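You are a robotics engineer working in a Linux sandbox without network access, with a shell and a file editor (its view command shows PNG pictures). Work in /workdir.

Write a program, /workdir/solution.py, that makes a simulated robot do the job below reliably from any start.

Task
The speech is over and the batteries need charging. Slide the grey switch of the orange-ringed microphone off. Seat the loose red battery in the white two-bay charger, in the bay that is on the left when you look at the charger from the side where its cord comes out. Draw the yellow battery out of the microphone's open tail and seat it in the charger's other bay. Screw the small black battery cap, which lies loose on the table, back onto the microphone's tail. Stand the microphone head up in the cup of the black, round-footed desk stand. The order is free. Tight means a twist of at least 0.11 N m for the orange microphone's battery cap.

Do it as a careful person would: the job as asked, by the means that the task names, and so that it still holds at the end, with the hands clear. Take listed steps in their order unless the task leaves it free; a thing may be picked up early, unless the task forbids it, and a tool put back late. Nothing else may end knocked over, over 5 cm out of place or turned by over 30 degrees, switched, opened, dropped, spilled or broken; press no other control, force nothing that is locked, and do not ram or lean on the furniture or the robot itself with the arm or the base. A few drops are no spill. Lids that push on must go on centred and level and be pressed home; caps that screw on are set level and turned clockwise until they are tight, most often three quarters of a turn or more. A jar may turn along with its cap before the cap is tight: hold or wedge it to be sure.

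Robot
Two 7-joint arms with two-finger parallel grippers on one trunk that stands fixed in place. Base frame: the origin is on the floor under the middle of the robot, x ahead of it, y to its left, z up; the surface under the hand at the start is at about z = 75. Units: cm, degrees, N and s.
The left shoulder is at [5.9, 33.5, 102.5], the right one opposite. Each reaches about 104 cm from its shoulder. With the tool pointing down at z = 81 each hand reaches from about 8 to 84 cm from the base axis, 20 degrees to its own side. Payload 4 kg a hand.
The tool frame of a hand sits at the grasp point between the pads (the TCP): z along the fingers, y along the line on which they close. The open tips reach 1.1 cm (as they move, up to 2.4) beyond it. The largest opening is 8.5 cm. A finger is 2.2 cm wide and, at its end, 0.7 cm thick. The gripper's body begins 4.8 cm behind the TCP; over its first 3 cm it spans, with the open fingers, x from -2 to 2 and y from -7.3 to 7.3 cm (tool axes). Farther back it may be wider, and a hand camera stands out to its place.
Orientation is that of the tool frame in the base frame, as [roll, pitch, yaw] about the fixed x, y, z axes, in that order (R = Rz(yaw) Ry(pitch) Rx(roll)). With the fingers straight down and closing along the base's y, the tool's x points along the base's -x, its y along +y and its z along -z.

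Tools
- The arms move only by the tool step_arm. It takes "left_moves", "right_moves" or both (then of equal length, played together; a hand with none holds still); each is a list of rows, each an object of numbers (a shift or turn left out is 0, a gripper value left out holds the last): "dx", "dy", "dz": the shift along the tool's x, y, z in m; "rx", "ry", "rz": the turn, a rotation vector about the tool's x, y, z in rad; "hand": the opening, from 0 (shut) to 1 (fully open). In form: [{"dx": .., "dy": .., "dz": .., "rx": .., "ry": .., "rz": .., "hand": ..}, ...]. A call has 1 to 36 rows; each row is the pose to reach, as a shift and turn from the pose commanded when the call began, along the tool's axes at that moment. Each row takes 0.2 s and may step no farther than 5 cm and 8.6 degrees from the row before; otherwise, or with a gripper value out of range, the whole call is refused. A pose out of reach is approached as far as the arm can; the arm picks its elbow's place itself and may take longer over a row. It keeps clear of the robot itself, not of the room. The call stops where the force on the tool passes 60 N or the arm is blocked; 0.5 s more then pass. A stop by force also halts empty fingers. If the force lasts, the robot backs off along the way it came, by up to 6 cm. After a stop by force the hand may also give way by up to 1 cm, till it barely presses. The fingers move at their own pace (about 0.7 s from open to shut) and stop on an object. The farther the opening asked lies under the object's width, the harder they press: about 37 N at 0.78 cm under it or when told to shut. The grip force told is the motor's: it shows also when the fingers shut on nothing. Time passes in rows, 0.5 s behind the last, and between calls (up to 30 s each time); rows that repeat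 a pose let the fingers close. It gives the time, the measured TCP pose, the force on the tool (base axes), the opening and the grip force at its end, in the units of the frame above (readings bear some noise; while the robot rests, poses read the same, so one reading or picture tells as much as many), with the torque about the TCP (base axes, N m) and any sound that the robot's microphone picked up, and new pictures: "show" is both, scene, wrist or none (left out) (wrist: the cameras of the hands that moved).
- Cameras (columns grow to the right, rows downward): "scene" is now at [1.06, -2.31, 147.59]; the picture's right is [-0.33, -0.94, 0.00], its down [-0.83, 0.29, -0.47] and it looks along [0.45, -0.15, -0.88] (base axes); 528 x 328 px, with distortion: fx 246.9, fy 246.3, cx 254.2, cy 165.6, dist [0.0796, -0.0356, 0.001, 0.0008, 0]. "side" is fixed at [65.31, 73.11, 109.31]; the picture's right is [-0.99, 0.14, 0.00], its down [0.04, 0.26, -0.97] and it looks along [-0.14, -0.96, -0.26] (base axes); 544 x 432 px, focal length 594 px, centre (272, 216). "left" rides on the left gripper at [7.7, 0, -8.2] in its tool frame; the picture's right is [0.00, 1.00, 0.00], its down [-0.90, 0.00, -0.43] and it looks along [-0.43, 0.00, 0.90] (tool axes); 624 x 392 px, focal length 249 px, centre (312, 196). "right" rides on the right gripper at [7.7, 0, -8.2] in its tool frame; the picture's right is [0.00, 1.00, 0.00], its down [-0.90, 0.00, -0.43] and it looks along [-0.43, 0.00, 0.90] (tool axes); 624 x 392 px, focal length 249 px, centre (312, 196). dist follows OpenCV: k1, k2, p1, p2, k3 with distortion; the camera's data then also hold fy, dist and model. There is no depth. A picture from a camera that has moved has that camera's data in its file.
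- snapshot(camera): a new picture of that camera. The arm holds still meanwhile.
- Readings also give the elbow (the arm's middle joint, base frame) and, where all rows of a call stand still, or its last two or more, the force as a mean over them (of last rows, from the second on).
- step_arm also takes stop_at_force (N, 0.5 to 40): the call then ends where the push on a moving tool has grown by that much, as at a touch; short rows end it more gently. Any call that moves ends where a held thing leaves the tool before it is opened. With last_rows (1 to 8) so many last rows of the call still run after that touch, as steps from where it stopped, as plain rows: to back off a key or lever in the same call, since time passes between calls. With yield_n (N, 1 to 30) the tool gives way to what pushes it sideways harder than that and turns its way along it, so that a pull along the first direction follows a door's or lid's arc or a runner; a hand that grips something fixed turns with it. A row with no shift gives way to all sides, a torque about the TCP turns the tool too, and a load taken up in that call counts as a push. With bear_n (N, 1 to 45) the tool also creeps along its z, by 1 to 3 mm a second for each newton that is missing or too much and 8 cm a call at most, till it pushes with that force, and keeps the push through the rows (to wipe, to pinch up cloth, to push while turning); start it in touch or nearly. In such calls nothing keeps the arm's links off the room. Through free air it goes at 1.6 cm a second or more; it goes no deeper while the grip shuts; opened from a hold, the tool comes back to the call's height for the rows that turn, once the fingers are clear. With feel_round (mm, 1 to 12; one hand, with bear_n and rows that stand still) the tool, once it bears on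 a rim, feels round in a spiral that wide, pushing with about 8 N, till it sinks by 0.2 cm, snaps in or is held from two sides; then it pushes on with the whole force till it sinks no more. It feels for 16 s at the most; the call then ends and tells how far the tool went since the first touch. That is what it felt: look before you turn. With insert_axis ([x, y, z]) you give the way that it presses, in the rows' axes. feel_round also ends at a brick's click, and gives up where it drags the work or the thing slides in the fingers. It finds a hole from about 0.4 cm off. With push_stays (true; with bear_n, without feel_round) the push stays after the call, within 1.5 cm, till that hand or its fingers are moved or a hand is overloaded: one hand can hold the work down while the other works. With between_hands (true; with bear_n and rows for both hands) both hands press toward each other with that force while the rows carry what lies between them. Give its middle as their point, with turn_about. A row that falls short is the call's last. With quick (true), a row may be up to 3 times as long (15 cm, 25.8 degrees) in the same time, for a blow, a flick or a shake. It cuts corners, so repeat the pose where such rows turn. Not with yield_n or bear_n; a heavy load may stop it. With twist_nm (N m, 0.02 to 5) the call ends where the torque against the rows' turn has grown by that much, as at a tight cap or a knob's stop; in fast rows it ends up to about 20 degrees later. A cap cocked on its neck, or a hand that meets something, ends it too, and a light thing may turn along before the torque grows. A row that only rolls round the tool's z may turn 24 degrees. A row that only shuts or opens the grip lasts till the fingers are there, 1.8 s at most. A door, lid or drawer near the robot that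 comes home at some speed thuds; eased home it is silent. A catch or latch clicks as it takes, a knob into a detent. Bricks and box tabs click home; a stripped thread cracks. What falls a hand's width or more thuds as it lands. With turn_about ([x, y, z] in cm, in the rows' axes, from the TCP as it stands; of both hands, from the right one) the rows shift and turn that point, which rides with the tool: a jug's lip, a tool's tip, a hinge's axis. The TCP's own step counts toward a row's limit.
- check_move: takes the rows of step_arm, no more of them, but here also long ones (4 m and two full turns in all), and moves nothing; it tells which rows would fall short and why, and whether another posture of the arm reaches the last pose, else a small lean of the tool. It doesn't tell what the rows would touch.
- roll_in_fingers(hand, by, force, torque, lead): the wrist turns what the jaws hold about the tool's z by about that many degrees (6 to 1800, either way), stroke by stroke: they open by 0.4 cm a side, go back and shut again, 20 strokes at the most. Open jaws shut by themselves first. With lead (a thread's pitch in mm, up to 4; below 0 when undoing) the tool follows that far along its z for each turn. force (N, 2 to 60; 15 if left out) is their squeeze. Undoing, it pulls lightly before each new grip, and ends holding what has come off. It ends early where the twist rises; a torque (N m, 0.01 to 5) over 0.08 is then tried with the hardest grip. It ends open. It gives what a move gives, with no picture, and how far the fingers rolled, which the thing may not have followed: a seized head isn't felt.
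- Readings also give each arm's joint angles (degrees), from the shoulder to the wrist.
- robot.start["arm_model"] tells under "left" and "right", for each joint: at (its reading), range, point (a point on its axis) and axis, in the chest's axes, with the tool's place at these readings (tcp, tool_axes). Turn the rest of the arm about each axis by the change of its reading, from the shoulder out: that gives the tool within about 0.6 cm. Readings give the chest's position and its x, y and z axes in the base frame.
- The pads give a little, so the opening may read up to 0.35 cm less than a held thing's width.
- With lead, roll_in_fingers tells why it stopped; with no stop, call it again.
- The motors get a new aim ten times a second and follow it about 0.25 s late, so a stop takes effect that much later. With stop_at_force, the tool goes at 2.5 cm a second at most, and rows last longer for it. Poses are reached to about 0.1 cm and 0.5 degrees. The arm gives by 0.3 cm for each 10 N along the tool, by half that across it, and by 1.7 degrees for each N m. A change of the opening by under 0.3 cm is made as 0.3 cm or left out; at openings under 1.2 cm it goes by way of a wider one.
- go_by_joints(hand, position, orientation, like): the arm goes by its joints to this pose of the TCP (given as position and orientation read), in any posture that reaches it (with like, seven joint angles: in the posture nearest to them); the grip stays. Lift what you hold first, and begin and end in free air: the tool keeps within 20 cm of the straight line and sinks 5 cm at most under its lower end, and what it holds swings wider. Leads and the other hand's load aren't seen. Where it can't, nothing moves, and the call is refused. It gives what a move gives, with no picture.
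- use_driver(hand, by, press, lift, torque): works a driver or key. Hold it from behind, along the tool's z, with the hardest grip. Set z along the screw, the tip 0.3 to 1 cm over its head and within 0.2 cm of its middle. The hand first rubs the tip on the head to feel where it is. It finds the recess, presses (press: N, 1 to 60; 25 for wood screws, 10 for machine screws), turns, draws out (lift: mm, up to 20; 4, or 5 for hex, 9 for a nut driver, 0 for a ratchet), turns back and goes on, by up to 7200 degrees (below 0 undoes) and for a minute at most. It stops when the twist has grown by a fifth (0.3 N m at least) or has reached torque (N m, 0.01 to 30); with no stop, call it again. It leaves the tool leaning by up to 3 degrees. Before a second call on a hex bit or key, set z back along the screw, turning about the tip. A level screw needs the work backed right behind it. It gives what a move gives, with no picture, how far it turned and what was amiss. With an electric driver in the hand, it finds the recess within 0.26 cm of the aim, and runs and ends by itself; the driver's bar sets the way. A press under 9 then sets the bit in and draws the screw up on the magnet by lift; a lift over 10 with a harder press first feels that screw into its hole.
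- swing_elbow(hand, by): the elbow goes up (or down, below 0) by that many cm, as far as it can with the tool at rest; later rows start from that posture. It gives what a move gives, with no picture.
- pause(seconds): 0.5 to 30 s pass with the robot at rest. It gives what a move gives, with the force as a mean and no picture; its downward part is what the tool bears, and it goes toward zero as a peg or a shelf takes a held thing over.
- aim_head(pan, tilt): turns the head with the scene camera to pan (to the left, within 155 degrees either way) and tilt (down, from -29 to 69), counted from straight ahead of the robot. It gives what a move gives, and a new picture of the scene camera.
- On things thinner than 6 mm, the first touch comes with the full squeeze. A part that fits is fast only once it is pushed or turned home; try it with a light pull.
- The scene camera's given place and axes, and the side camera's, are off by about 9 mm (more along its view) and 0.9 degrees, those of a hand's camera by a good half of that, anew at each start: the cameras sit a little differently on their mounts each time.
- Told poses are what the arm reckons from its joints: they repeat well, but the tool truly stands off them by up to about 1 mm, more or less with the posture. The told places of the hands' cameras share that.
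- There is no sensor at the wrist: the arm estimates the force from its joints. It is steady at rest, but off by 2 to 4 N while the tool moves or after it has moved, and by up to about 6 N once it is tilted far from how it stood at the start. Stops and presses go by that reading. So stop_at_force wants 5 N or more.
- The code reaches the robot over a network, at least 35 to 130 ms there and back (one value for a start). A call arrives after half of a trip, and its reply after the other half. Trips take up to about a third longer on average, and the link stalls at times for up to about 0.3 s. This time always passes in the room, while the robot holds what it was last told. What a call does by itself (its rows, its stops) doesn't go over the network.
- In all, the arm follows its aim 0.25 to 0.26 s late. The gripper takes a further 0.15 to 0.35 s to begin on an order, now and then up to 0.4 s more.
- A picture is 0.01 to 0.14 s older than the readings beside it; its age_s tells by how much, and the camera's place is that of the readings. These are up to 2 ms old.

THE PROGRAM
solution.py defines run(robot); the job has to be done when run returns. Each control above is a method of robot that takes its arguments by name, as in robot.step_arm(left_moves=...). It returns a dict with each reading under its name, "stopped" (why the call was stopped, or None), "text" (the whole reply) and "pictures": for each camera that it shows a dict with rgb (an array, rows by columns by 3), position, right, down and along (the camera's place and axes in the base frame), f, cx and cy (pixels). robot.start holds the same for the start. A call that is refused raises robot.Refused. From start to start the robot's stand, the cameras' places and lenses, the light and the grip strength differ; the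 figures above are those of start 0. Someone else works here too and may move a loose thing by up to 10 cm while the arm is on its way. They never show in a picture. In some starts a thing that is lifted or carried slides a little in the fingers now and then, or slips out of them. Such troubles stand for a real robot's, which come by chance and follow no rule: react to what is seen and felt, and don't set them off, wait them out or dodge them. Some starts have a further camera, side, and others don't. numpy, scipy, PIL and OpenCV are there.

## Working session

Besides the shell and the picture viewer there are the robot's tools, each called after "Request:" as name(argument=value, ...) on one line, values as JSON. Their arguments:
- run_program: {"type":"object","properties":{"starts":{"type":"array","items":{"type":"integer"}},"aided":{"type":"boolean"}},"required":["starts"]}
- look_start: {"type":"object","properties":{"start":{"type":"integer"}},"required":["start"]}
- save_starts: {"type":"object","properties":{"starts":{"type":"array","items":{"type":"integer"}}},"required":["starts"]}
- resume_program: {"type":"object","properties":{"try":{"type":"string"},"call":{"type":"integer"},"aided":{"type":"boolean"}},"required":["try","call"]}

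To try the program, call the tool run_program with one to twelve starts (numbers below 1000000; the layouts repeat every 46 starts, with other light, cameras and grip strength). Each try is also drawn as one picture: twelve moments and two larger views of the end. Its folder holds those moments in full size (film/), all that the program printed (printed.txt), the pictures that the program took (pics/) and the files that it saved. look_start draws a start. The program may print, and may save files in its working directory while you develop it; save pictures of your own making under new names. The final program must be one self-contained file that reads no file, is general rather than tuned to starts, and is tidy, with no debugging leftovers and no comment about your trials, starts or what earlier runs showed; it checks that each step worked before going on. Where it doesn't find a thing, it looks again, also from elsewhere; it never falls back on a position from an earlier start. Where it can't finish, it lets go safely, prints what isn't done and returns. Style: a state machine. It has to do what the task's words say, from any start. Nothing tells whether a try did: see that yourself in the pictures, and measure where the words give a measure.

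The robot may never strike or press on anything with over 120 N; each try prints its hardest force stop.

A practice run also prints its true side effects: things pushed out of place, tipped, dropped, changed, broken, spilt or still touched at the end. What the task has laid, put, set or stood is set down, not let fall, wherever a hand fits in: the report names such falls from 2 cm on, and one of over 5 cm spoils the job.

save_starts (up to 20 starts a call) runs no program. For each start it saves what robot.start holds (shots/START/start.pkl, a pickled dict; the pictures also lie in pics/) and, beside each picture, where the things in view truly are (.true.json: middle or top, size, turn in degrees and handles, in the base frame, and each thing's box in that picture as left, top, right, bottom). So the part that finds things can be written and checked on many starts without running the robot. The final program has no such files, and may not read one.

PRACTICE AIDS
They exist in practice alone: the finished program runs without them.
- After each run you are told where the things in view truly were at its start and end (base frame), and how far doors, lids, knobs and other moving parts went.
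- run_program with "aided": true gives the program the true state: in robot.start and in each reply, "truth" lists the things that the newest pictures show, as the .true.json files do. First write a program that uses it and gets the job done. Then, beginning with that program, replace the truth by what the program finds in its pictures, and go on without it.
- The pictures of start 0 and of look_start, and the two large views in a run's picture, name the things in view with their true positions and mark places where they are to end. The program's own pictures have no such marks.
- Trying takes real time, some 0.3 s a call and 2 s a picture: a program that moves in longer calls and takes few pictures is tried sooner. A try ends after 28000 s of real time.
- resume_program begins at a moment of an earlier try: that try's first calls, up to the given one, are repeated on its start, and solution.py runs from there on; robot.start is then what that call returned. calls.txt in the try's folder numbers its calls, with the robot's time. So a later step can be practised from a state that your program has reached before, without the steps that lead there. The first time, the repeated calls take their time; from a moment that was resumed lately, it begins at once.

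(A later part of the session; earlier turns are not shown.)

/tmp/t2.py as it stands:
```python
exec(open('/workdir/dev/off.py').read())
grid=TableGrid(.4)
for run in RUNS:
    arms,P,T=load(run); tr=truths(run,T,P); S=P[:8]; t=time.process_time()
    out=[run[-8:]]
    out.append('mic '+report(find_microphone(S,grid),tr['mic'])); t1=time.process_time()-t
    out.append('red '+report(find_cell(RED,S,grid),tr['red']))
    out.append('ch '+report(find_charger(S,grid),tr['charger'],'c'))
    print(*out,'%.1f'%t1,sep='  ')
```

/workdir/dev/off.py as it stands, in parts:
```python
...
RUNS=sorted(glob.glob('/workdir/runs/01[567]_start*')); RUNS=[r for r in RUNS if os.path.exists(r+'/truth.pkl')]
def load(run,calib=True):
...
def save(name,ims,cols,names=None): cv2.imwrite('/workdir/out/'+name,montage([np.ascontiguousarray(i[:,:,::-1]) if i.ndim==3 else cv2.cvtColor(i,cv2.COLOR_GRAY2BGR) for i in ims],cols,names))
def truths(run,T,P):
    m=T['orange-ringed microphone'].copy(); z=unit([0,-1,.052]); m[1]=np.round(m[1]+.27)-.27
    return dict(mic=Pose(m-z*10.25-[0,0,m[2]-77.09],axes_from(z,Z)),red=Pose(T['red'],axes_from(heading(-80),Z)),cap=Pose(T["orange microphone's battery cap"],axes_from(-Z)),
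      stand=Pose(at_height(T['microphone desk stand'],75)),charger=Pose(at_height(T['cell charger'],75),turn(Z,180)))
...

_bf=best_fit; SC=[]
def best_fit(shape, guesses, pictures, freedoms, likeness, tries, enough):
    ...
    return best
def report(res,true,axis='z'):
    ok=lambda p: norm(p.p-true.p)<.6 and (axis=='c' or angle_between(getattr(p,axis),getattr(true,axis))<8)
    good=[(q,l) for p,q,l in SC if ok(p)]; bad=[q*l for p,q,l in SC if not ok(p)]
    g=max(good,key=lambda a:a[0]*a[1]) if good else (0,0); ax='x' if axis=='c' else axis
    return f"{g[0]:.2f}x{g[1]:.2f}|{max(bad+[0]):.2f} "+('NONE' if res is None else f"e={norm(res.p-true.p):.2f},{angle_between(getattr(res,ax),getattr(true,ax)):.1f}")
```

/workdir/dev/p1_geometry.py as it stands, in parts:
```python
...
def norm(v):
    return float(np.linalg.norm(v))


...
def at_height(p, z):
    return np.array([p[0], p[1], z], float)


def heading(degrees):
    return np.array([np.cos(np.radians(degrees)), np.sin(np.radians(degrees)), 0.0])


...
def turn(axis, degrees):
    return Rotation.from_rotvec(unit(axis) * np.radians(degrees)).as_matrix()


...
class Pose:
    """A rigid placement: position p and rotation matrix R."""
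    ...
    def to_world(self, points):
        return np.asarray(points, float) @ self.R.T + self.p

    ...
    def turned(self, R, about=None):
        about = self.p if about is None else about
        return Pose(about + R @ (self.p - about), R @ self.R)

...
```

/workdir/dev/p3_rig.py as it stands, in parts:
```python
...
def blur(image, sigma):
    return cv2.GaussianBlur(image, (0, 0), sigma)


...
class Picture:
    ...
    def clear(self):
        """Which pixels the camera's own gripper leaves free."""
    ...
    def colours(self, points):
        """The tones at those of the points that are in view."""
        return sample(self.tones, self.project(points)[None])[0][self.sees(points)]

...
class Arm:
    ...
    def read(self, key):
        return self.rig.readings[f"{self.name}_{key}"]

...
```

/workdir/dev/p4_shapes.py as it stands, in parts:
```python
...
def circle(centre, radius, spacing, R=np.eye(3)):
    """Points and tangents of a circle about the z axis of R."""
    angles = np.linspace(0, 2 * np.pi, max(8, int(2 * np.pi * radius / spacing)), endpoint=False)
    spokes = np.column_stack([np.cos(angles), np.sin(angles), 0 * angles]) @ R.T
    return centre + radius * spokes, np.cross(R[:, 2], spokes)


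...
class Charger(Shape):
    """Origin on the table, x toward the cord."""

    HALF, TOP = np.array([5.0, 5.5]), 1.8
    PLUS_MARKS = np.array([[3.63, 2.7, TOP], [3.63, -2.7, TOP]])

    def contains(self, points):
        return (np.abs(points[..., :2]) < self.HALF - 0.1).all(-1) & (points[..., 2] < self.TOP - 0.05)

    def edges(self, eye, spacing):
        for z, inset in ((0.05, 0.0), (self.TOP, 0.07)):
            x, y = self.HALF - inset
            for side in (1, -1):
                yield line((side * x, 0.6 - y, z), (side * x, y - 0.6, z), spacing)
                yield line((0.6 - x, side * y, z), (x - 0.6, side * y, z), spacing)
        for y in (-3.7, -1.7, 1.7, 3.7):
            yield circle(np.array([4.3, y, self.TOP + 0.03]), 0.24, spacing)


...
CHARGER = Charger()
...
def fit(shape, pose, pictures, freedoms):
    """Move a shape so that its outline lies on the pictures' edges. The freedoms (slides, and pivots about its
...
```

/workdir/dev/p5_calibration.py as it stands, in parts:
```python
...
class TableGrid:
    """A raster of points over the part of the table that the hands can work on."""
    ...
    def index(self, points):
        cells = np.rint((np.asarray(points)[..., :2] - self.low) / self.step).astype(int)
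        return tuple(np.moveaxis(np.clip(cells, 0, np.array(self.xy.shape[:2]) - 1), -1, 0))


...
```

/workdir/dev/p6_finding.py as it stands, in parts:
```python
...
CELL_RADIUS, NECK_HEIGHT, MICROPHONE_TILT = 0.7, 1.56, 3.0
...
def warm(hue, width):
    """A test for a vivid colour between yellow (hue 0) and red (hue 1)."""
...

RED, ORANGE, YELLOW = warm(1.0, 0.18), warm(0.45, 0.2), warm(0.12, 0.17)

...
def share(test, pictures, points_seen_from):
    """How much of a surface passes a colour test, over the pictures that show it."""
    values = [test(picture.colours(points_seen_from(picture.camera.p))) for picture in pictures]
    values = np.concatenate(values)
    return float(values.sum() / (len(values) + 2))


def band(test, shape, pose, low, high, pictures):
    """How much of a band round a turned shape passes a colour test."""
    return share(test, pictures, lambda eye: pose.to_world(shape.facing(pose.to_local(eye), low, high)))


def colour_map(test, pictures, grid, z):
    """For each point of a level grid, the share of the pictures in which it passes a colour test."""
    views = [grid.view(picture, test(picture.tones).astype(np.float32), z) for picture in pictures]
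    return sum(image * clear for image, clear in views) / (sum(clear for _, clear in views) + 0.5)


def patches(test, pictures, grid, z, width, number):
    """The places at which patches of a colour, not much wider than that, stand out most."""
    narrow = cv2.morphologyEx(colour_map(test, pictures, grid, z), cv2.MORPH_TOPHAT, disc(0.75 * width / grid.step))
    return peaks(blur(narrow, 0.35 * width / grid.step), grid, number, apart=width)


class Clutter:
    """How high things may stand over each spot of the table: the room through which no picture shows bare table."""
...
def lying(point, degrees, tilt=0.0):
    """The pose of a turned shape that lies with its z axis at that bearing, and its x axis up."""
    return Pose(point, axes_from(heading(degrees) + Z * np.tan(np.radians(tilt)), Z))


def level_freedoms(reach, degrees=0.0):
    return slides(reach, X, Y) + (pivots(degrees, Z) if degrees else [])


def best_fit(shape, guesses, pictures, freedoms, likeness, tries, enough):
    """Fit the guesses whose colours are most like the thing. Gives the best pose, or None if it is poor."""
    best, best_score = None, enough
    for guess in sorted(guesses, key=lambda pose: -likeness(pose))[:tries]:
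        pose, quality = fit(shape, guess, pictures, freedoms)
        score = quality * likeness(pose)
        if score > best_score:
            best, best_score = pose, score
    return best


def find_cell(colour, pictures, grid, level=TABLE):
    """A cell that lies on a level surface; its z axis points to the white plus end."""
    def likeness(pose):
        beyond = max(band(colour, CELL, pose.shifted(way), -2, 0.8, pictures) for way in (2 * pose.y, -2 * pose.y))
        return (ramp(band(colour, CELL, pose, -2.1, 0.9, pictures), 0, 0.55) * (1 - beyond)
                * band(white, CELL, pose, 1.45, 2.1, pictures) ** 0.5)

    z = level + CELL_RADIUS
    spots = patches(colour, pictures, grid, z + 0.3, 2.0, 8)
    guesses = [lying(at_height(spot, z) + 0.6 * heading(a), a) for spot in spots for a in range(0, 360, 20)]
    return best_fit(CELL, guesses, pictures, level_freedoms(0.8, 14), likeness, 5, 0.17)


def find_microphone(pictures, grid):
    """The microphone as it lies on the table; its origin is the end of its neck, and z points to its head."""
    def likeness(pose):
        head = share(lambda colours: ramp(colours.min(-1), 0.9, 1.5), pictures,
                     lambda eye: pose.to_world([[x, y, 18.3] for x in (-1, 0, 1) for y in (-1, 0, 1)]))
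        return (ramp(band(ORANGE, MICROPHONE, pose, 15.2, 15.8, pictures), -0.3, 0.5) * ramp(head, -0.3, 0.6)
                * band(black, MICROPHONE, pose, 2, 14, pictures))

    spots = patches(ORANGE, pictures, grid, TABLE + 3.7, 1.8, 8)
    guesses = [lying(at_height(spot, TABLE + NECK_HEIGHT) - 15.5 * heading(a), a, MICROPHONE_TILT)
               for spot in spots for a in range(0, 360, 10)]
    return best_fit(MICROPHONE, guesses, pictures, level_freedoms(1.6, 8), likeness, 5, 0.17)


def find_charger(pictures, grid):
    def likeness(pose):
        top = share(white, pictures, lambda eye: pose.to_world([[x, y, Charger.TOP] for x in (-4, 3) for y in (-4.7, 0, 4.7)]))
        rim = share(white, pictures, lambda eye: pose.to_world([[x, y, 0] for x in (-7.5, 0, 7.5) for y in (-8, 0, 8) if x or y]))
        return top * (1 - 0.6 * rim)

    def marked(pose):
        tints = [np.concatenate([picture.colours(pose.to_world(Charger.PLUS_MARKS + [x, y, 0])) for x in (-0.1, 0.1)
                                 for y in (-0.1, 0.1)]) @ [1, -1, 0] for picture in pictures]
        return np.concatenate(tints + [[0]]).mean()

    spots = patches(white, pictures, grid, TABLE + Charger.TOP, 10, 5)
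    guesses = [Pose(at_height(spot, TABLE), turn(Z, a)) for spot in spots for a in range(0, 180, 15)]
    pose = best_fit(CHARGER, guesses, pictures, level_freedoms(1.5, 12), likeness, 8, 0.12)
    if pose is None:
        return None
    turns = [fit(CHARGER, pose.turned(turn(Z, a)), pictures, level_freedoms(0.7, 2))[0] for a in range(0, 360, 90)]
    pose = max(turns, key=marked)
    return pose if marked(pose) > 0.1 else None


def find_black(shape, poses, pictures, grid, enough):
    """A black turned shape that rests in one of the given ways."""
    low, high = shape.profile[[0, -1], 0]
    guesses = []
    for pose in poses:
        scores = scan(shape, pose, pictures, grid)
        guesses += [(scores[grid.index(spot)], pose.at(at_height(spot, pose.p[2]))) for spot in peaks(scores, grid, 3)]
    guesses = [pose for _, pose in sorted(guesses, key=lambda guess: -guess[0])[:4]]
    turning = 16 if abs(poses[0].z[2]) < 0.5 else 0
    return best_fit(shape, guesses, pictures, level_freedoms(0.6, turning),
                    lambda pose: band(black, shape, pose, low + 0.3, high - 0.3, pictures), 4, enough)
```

View /workdir/out/a.png

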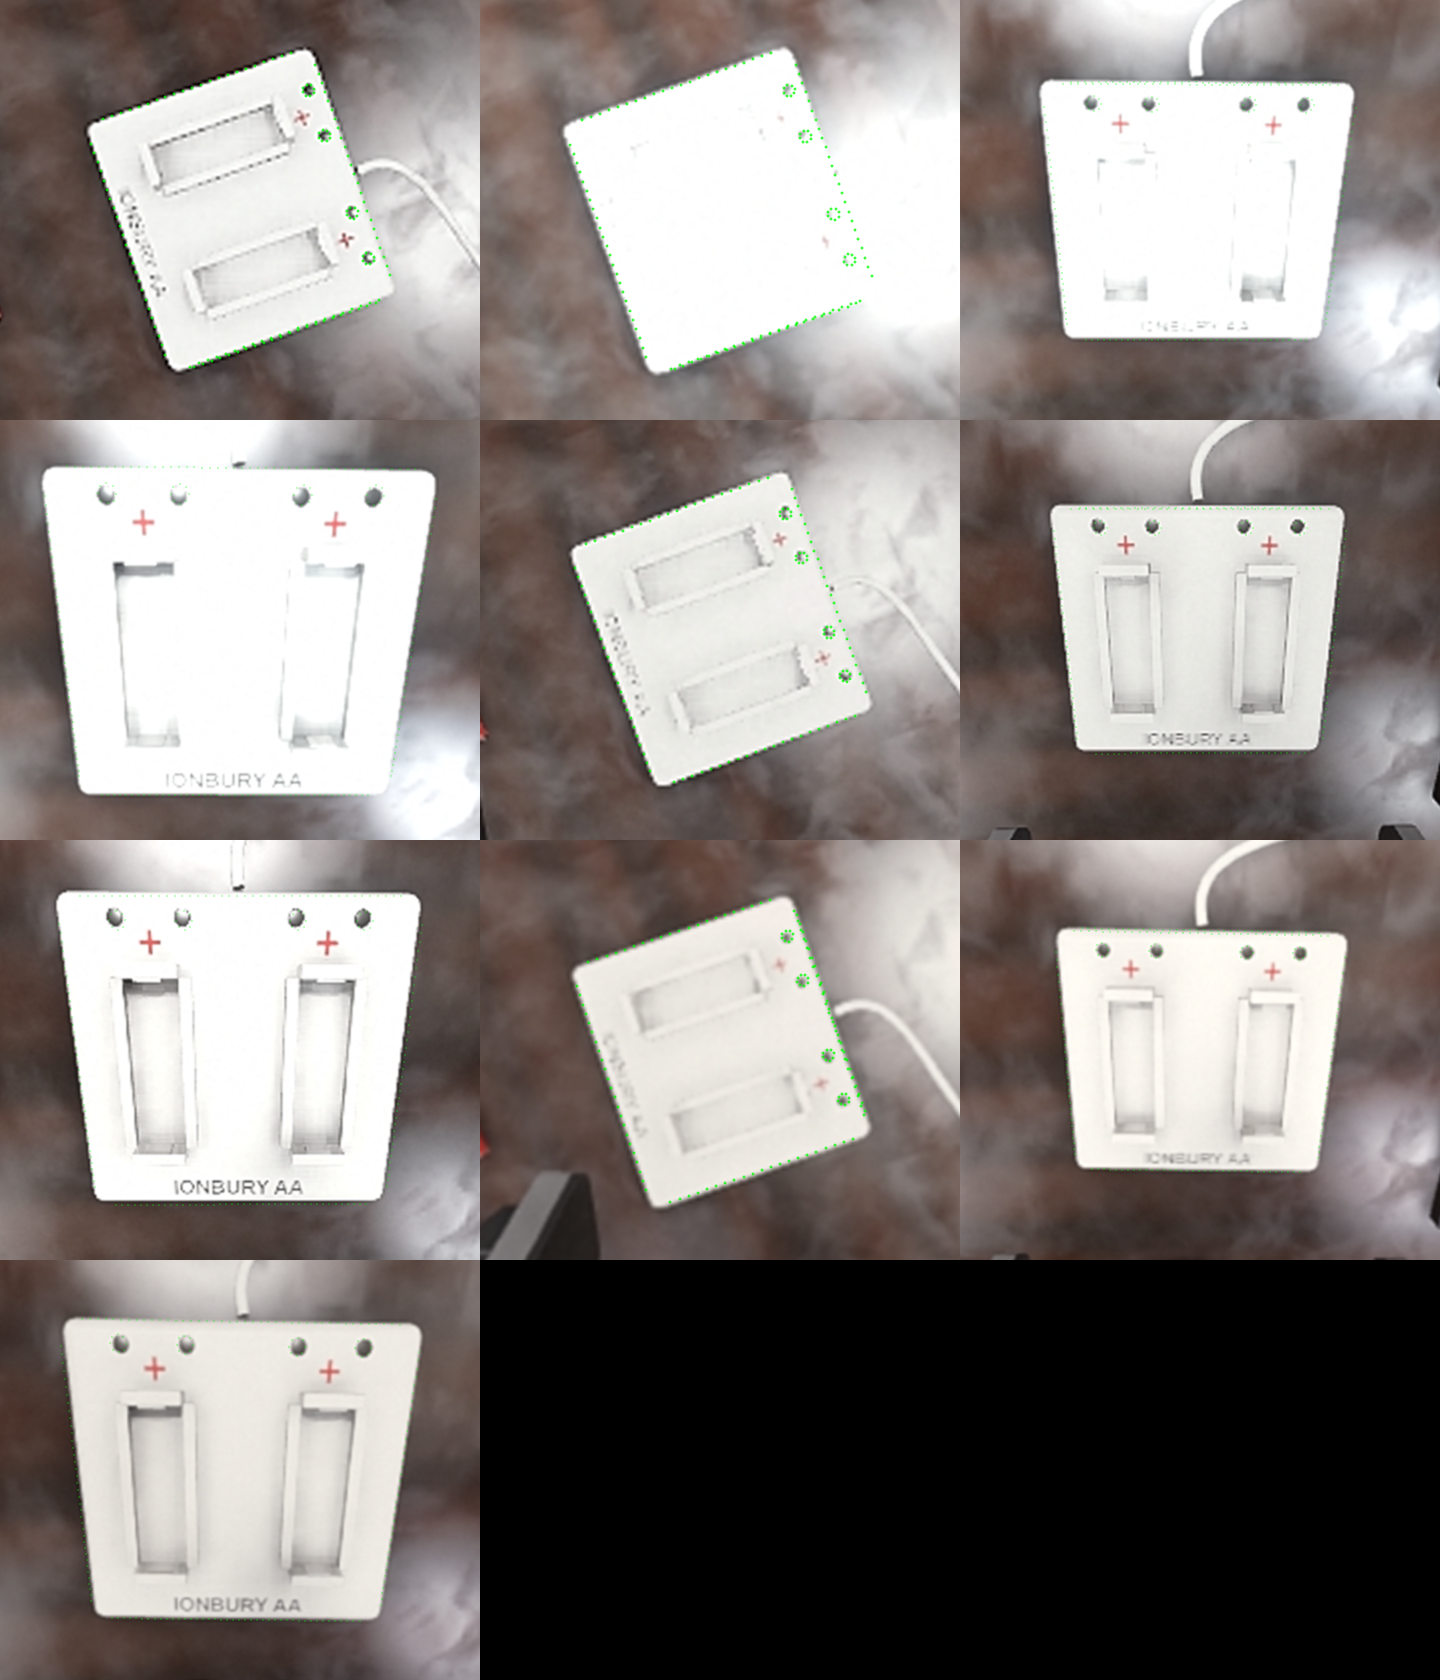

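```bash
cd /workdir/dev; python3 - <<'E'
s=open('p6_finding.py').read()
s=s.replace("warm(0.45, 0.2)","warm(0.38, 0.28)")
a=s.index("    def marked(pose):"); b=s.index("    spots = patches(white")
s=s[:a]+'''    def marked(pose):
        """How much darker than the plain top it is where the lamps and the plus signs belong."""
        marks, plain = (share(lambda colours: colours[:, 1], pictures, lambda eye: pose.to_world(points))
                        for points in (Charger.MARKS, Charger.MARKS * [0.8, 0, 1]))
        return max(1 - marks / max(plain, 0.1), 0.0)

'''+s[b:]
s=s.replace('''    turns = [fit(CHARGER, pose.turned(turn(Z, a)), pictures, level_freedoms(0.7, 2))[0] for a in range(0, 360, 90)]
    pose = max(turns, key=marked)
    return pose if marked(pose) > 0.1 else None
''','''    turns = [fit(CHARGER, pose.turned(turn(Z, a)), pictures, level_freedoms(0.7, 2)) for a in range(0, 360, 90)]
    scores = [quality * marked(pose) for pose, quality in turns]
    DBG.append(np.round(scores,3))
    return turns[np.argmax(scores)][0] if max(scores) > 1.5 * sorted(scores)[-2] else None
''')
open('p6_finding.py','w').write(s)
s=open('p4_shapes.py').read()
s=s.replace("    PLUS_MARKS = np.array([[3.63, 2.7, TOP], [3.63, -2.7, TOP]])\n","    MARKS = np.array([[4.3, y, 1.83] for y in (-3.7, -1.7, 1.7, 3.7)] + [[3.63, y, 1.8] for y in (-2.7, 2.7)])\n")
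s=s.replace('''        for y in (-3.7, -1.7, 1.7, 3.7):
            yield circle(np.array([4.3, y, self.TOP + 0.03]), 0.24, spacing)''','''        for lamp in self.MARKS[:4]:
            yield circle(lamp, 0.24, spacing)''')
open('p4_shapes.py','w').write(s)
E
sed -i 's/^grid=/DBG=[];grid=/; s/sep=.  .)/DBG[-1:],sep="  ")/' /tmp/t2.py; sed -i '/red /d' /tmp/t2.py; python3 /tmp/t2.py
```

```text
5_start1  mic 0.36x0.88|0.08 e=0.09,0.1  ch 0.31x0.81|0.13 e=0.06,0.1  1.9  [array([0.02, 0.02, 0.18, 0.03])]
5_start2  mic 0.35x0.83|0.07 e=0.04,0.0  ch 0.36x0.79|0.11 e=0.02,0.1  1.8  [array([0.01, 0.01, 0.22, 0.  ])]
5_start3  mic 0.33x0.83|0.08 e=0.12,0.1  ch 0.36x0.79|0.17 e=0.09,0.0  1.7  [array([0.02, 0.03, 0.13, 0.02])]
5_start4  mic 0.36x0.84|0.09 e=0.05,0.1  ch 0.38x0.75|0.14 e=0.05,0.1  1.7  [array([0.16, 0.02, 0.01, 0.  ])]
5_start5  mic 0.37x0.79|0.08 e=0.03,0.0  ch 0.36x0.82|0.13 e=0.06,0.1  2.0  [array([0.11, 0.02, 0.01, 0.02])]
6_start6  mic 0.00x0.00|0.03 NONE  ch 0.31x0.78|0.12 e=0.08,0.1  1.5  [array([0.06, 0.  , 0.  , 0.01])]
6_start7  mic 0.33x0.84|0.07 e=0.05,0.0  ch 0.36x0.78|0.12 e=0.10,0.2  1.8  [array([0.16, 0.  , 0.01, 0.01])]
_start16  mic 0.35x0.85|0.08 e=0.04,0.2  ch 0.30x0.76|0.12 e=0.01,0.0  1.6  [array([0.01, 0.02, 0.13, 0.01])]
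_start22  mic 0.37x0.89|0.07 e=0.02,0.1  ch 0.39x0.78|0.22 e=0.03,0.1  1.7  [array([0.01, 0.02, 0.18, 0.02])]
_start38  mic 0.36x0.81|0.03 e=0.07,0.1  ch 0.32x0.77|0.13 e=0.04,0.1  1.5  [array([0.  , 0.01, 0.1 , 0.  ])]
_start48  mic 0.31x0.85|0.02 e=0.18,0.0  ch 0.36x0.76|0.11 e=0.09,0.2  1.5  [array([0.01, 0.01, 0.15, 0.01])]
_start57  mic 0.35x0.84|0.02 e=0.01,0.1  ch 0.29x0.78|0.12 e=0.05,0.1  1.6  [array([0.  , 0.01, 0.11, 0.  ])]
_start58  mic 0.34x0.79|0.07 e=0.10,0.1  ch 0.38x0.80|0.11 e=0.03,0.1  1.8  [array([0.16, 0.01, 0.01, 0.01])]
```

```bash
cd /workdir/dev; sed -i '/DBG.append/d' p6_finding.py; cat > /tmp/t1.py <<'E'
exec(open('/workdir/dev/off.py').read())
grid=TableGrid(.4)
ims=[]
for run in [RUNS[5]]:
    arms,P,T=load(run); tr=truths(run,T,P); pose=tr['mic']; pictures=P[:8]
    print(run[-8:],pose.to_world([0,0,15.5]),band(ORANGE, MICROPHONE, pose, 15.2, 15.8, pictures), band(black, MICROPHONE, pose, 2, 14, pictures), fit(MICROPHONE,pose,pictures,level_freedoms(.5,2))[1])
    print(np.array(patches(ORANGE, pictures, grid, TABLE + 3.7, 1.8, 16)).T)
    r=find_microphone(pictures,grid)
    for p,q,l in SC: print(p.p,p.z,q,l)
    ims.append(cv2.resize((colour_map(ORANGE,pictures,grid,TABLE+3.7)*255).astype(np.uint8),None,fx=2,fy=2))
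    ims+= [P[5].rgb,P[7].rgb,P[2].rgb]
save('a.png',ims,2)
E
python3 /tmp/t1.py
```

```text
6_start6 [ 65.   -26.51  77.36] 0.8953818082809448 0.8104381561279297 0.3162370351455612
[[ 94.8  95.2  25.6  64.   26.8  41.2  65.6  32.8  28.   26.   64.4  26.4  25.2  25.2  27.2  28.8]
 [  8.4 -11.2 -29.6 -26.4  -0.4  43.6  14.4  34.    7.6  34.  -10.   28.  -21.6 -17.6  14.4 -26. ]]
[12.61 -2.17 76.56] [0.99 0.09 0.05] 0.03755639753054486 0.5876277479256073
[10.71 -2.73 76.56] [0.99 0.11 0.05] 0.042035654130373044 0.6965572385327462
[13.22  4.15 76.56] [ 0.96 -0.26  0.05] 0.04635805224981538 0.5452352424916198
[78.78 11.24 76.56] [ 0.98 -0.18  0.05] 0.039667387977445116 0.8480548858642578
[10.88 -4.29 76.56] [0.98 0.2  0.05] 0.042267564074898845 0.6858010885981694
```

View /workdir/out/a.png

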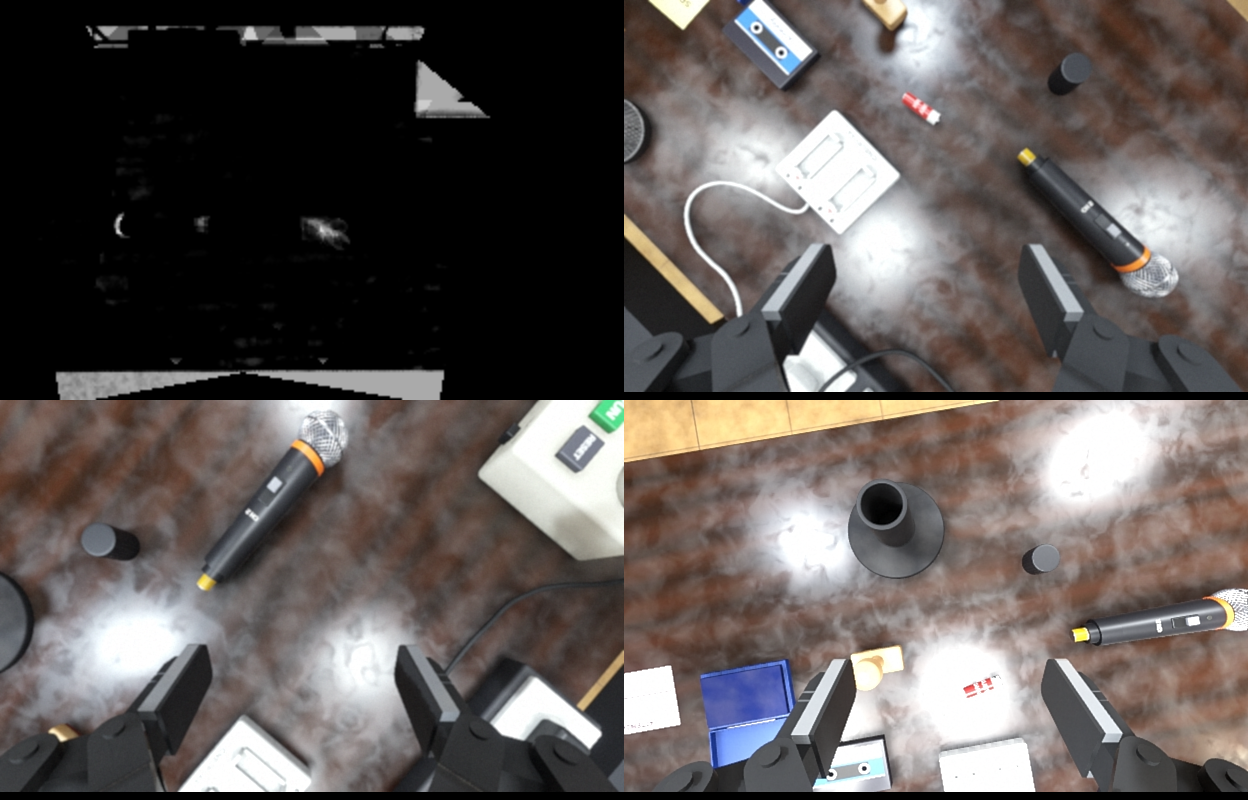

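```bash
cd /workdir/dev; python3 - <<'E'
s=open('p6_finding.py').read()
a=s.index("def best_fit("); b=s.index("def find_cell")
s=s[:a]+'''def best_fit(shape, groups, pictures, freedoms, likeness, enough):
    """Of each group of guesses fit the two whose colours are most like the thing. Gives the best pose, or None
    if it is poor."""
    ranked = [sorted([(likeness(guess), guess) for guess in group], key=lambda rated: rated[0])[-2:] for group in groups]
    best, best_score = None, enough
    for promise, guess in sorted(sum(ranked, []), key=lambda rated: -rated[0]):
        if promise > 0.15:
            pose, quality = fit(shape, guess, pictures, freedoms)
            score = quality * likeness(pose)
            if score > best_score:
                best, best_score = pose, score
    return best


'''+s[b:]
s=s.replace('''    guesses = [lying(at_height(spot, z) + 0.6 * heading(a), a) for spot in spots for a in range(0, 360, 20)]
    return best_fit(CELL, guesses, pictures, level_freedoms(0.8, 14), likeness, 5, 0.17)''','''    groups = [[lying(at_height(spot, z) + 0.6 * heading(a), a) for a in range(0, 360, 20)] for spot in spots]
    return best_fit(CELL, groups, pictures, level_freedoms(0.8, 14), likeness, 0.27)''')
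s=s.replace('''    guesses = [lying(at_height(spot, TABLE + NECK_HEIGHT) - 15.5 * heading(a), a, MICROPHONE_TILT)
               for spot in spots for a in range(0, 360, 10)]
    return best_fit(MICROPHONE, guesses, pictures, level_freedoms(1.6, 8), likeness, 5, 0.17)''','''    groups = [[lying(at_height(spot, TABLE + NECK_HEIGHT) - 15.5 * heading(a), a, MICROPHONE_TILT) for a in range(0, 360, 10)]
              for spot in spots]
    return best_fit(MICROPHONE, groups, pictures, level_freedoms(1.6, 8), likeness, 0.16)''').replace("3.7, 1.8, 8","3.6, 3.0, 8")
s=s.replace('''    guesses = [Pose(at_height(spot, TABLE), turn(Z, a)) for spot in spots for a in range(0, 180, 15)]
    pose = best_fit(CHARGER, guesses, pictures, level_freedoms(1.5, 12), likeness, 8, 0.12)''','''    groups = [[Pose(at_height(spot, TABLE), turn(Z, a)) for a in range(0, 180, 15)] for spot in spots]
    pose = best_fit(CHARGER, groups, pictures, level_freedoms(1.5, 12), likeness, 0.12)''')
s=s.replace('''    guesses = [pose for _, pose in sorted(guesses, key=lambda guess: -guess[0])[:4]]''','''    groups = [[pose] for _, pose in sorted(guesses, key=lambda guess: -guess[0])[:4]]''').replace("best_fit(shape, guesses, pictures, level_freedoms(0.6","best_fit(shape, groups, pictures, level_freedoms(0.6").replace("pictures), 4, enough)","pictures), enough)")
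open('p6_finding.py','w').write(s)
s=open('off.py').read()
a=s.index("_bf=best_fit"); b=s.index("def report")
s=s[:a]+'''_bf=best_fit; _fit=fit; SC=[]
def best_fit(shape, groups, pictures, freedoms, likeness, enough):
    global fit
    SC.clear()
    def spy(*a):
        r=_fit(*a); SC.append((r[0],r[1],likeness(r[0]))); return r
    fit=spy
    try: return _bf(shape, groups, pictures, freedoms, likeness, enough)
    finally: fit=_fit
'''+s[b:]
open('off.py','w').write(s)
E
cat > /tmp/t2.py <<'E'
exec(open('/workdir/dev/off.py').read())
grid=TableGrid(.4)
for run in RUNS:
    arms,P,T=load(run); tr=truths(run,T,P); S=P[:8]; t=time.process_time()
    out=[run[-8:]]
    out.append('mic '+report(find_microphone(S,grid),tr['mic'])); t1=time.process_time()-t
    out.append('red '+report(find_cell(RED,S,grid),tr['red']));t2=time.process_time()-t
    out.append('ch '+report(find_charger(S,grid),tr['charger'],'c'));t3=time.process_time()-t
    print(*out,'%.1f %.1f %.1f'%(t1,t2-t1,t3-t2),sep='  ')
E
python3 /tmp/t2.py
```

```text
5_start1  mic 0.00x0.00|0.05 NONE  red 0.44x0.99|0.00 e=0.04,0.1  ch 0.31x0.81|0.13 e=0.06,0.1  1.9 1.0 1.6
5_start2  mic 0.00x0.00|0.03 NONE  red 0.43x0.99|0.23 e=0.06,0.2  ch 0.36x0.79|0.11 e=0.02,0.1  2.4 1.0 1.4
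5_start3  mic 0.33x0.83|0.08 e=0.12,0.1  red 0.45x0.99|0.04 e=0.09,0.2  ch 0.00x0.00|0.17 e=0.09,0.1  2.5 1.0 1.3
5_start4  mic 0.00x0.00|0.02 NONE  red 0.00x0.00|0.24 NONE  ch 0.00x0.00|0.14 e=0.04,0.1  2.4 1.0 1.3
5_start5  mic 0.36x0.79|0.09 e=0.04,0.0  red 0.43x0.99|0.00 e=0.08,0.5  ch 0.36x0.82|0.11 e=0.06,0.1  2.7 1.0 1.4
6_start6  mic 0.00x0.00|0.03 NONE  red 0.36x0.99|0.17 e=0.08,0.3  ch 0.27x0.78|0.12 e=0.07,0.2  2.7 1.0 1.5
6_start7  mic 0.00x0.00|0.03 NONE  red 0.00x0.00|0.23 NONE  ch 0.34x0.78|0.12 e=0.09,0.2  2.4 1.0 1.4
_start16  mic 0.00x0.00|0.06 NONE  red 0.44x0.99|0.19 e=0.03,0.1  ch 0.30x0.76|0.12 e=0.01,0.0  2.3 1.0 1.3
_start22  mic 0.00x0.00|0.03 NONE  red 0.00x0.00|0.23 NONE  ch 0.39x0.78|0.10 e=0.03,0.1  1.8 1.1 1.3
_start38  mic 0.00x0.00|0.03 NONE  red 0.43x0.99|0.03 e=0.05,0.1  ch 0.32x0.77|0.13 e=0.04,0.1  2.1 1.1 1.5
_start48  mic 0.00x0.00|0.06 NONE  red 0.41x0.99|0.03 e=0.12,0.1  ch 0.36x0.76|0.10 e=0.09,0.2  2.2 1.1 1.5
_start57  mic 0.00x0.00|0.07 NONE  red 0.41x0.99|0.18 e=0.05,0.0  ch 0.29x0.78|0.12 e=0.04,0.1  2.5 0.9 1.5
_start58  mic 0.00x0.00|0.04 NONE  red 0.43x0.99|0.24 e=0.09,0.1  ch 0.35x0.80|0.11 e=0.03,0.0  2.2 1.0 1.5
```

```bash
cd /workdir/dev; cat > /tmp/t1.py <<'E'
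exec(open('/workdir/dev/off.py').read())
grid=TableGrid(.4)
for run in RUNS[:7]:
    arms,P,T=load(run); tr=truths(run,T,P); pose=tr['mic']; pictures=P[:8]
    ring=pose.to_world([0,0,15.5])[:2]
    for w in (1.8,3.0):
        sp=np.array(patches(ORANGE, pictures, grid, TABLE + 3.6, w, 30)); k=np.argmin(np.linalg.norm(sp-ring,axis=1)); print(run[-8:],w,k,sp[k]-ring,end=' ; ')
    print()
E
python3 /tmp/t1.py
```

```text
5_start1 1.8 4 [-0.6  -0.29] ; 5_start1 3.0 12 [-0.2  -0.29] ; 
5_start2 1.8 2 [-0.8  -0.09] ; 5_start2 3.0 8 [-0.4  -0.09] ; 
5_start3 1.8 3 [-0.6   0.11] ; 5_start3 3.0 7 [-0.2   0.11] ; 
5_start4 1.8 2 [-0.2  -0.09] ; 5_start4 3.0 8 [-0.2  -0.09] ; 
5_start5 1.8 0 [-0.4  -0.09] ; 5_start5 3.0 2 [-0.   -0.09] ; 
6_start6 1.8 2 [-0.2  -0.29] ; 6_start6 3.0 9 [-0.2  -0.29] ; 
6_start7 1.8 4 [-0.8  -0.09] ; 6_start7 3.0 11 [-0.4  -0.09] ; 
```

```bash
cd /workdir/dev; python3 - <<'E'
s=open('p6_finding.py').read()
s=s.replace("3.6, 3.0, 8","3.6, 1.8, 12").replace("blur(narrow, 0.35 * width / grid.step), grid, number, apart=width)","blur(narrow, (0.5 + 0.25 * width) / grid.step), grid, number, apart=width)")
s=s.replace('''    groups = [[lying(at_height(spot, z) + 0.6 * heading(a), a) for a in range(0, 360, 20)] for spot in spots]''','''    groups = [[lying(at_height(spot, z) + 0.6 * heading(a), a) for a in range(half, half + 180, 20)]
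              for spot in spots for half in (0, 180)]''')
open('p6_finding.py','w').write(s)
E
python3 /tmp/t2.py
```

```text
5_start1  mic 0.36x0.88|0.11 e=0.09,0.1  red 0.44x0.99|0.22 e=0.03,0.2  ch 0.31x0.81|0.11 e=0.05,0.0  3.6 1.1 1.6
5_start2  mic 0.35x0.83|0.07 e=0.04,0.0  red 0.43x0.99|0.23 e=0.06,0.1  ch 0.36x0.79|0.11 e=0.02,0.1  3.6 1.1 1.5
5_start3  mic 0.33x0.83|0.08 e=0.12,0.1  red 0.44x0.99|0.16 e=0.10,0.2  ch 0.36x0.79|0.15 e=0.10,0.0  3.9 1.2 1.3
5_start4  mic 0.36x0.84|0.09 e=0.05,0.1  red 0.45x0.99|0.24 e=0.05,0.0  ch 0.36x0.75|0.14 e=0.05,0.1  3.8 1.2 1.3
5_start5  mic 0.36x0.79|0.09 e=0.04,0.0  red 0.43x0.99|0.14 e=0.07,0.3  ch 0.31x0.81|0.11 e=0.06,0.0  3.3 1.1 1.5
6_start6  mic 0.31x0.82|0.09 e=0.04,0.1  red 0.36x0.99|0.17 e=0.08,0.3  ch 0.27x0.78|0.11 e=0.07,0.0  4.4 1.2 1.7
6_start7  mic 0.33x0.84|0.10 e=0.06,0.1  red 0.42x0.99|0.22 e=0.07,0.4  ch 0.34x0.78|0.12 e=0.09,0.1  4.1 1.2 1.5
_start16  mic 0.35x0.85|0.06 e=0.05,0.2  red 0.44x0.99|0.19 e=0.04,0.1  ch 0.30x0.76|0.08 e=0.01,0.0  3.5 1.1 1.5
_start22  mic 0.37x0.89|0.07 e=0.02,0.1  red 0.43x0.99|0.23 e=0.04,0.2  ch 0.39x0.78|0.10 e=0.03,0.1  3.0 1.3 1.5
_start38  mic 0.36x0.81|0.09 e=0.08,0.1  red 0.43x0.99|0.15 e=0.05,0.1  ch 0.35x0.77|0.11 e=0.03,0.1  4.3 1.2 1.6
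_start48  mic 0.31x0.85|0.08 e=0.18,0.0  red 0.41x0.99|0.19 e=0.11,0.0  ch 0.36x0.76|0.10 e=0.09,0.2  3.8 1.3 1.7
_start57  mic 0.35x0.84|0.07 e=0.01,0.1  red 0.41x0.99|0.18 e=0.03,0.4  ch 0.29x0.78|0.12 e=0.04,0.0  4.4 1.2 1.8
_start58  mic 0.34x0.79|0.07 e=0.10,0.1  red 0.42x0.99|0.24 e=0.09,0.4  ch 0.35x0.80|0.11 e=0.03,0.2  3.7 1.2 1.9
```

```bash
cd /workdir/dev; cat > /tmp/t1.py <<'E'
exec(open('/workdir/dev/off.py').read())
ims=[]
for run in [RUNS[i] for i in (0,1,3,4,5,10)]:
    arms,P,T=load(run); t=time.process_time(); c=Clutter(P[:8]); print(time.process_time()-t)
    im=cv2.applyColorMap((np.clip(c.heights/12,0,1)*255).astype(np.uint8),cv2.COLORMAP_JET)[::-1,::-1,::-1]
    ims.append(cv2.resize(np.ascontiguousarray(im),None,fx=3,fy=3,interpolation=cv2.INTER_NEAREST))
save('a.png',ims,3)
E
python3 /tmp/t1.py
```

```text
0.64699727
0.577368439
0.5779200699999998
0.5696628700000002
0.56277613
0.57326765
```

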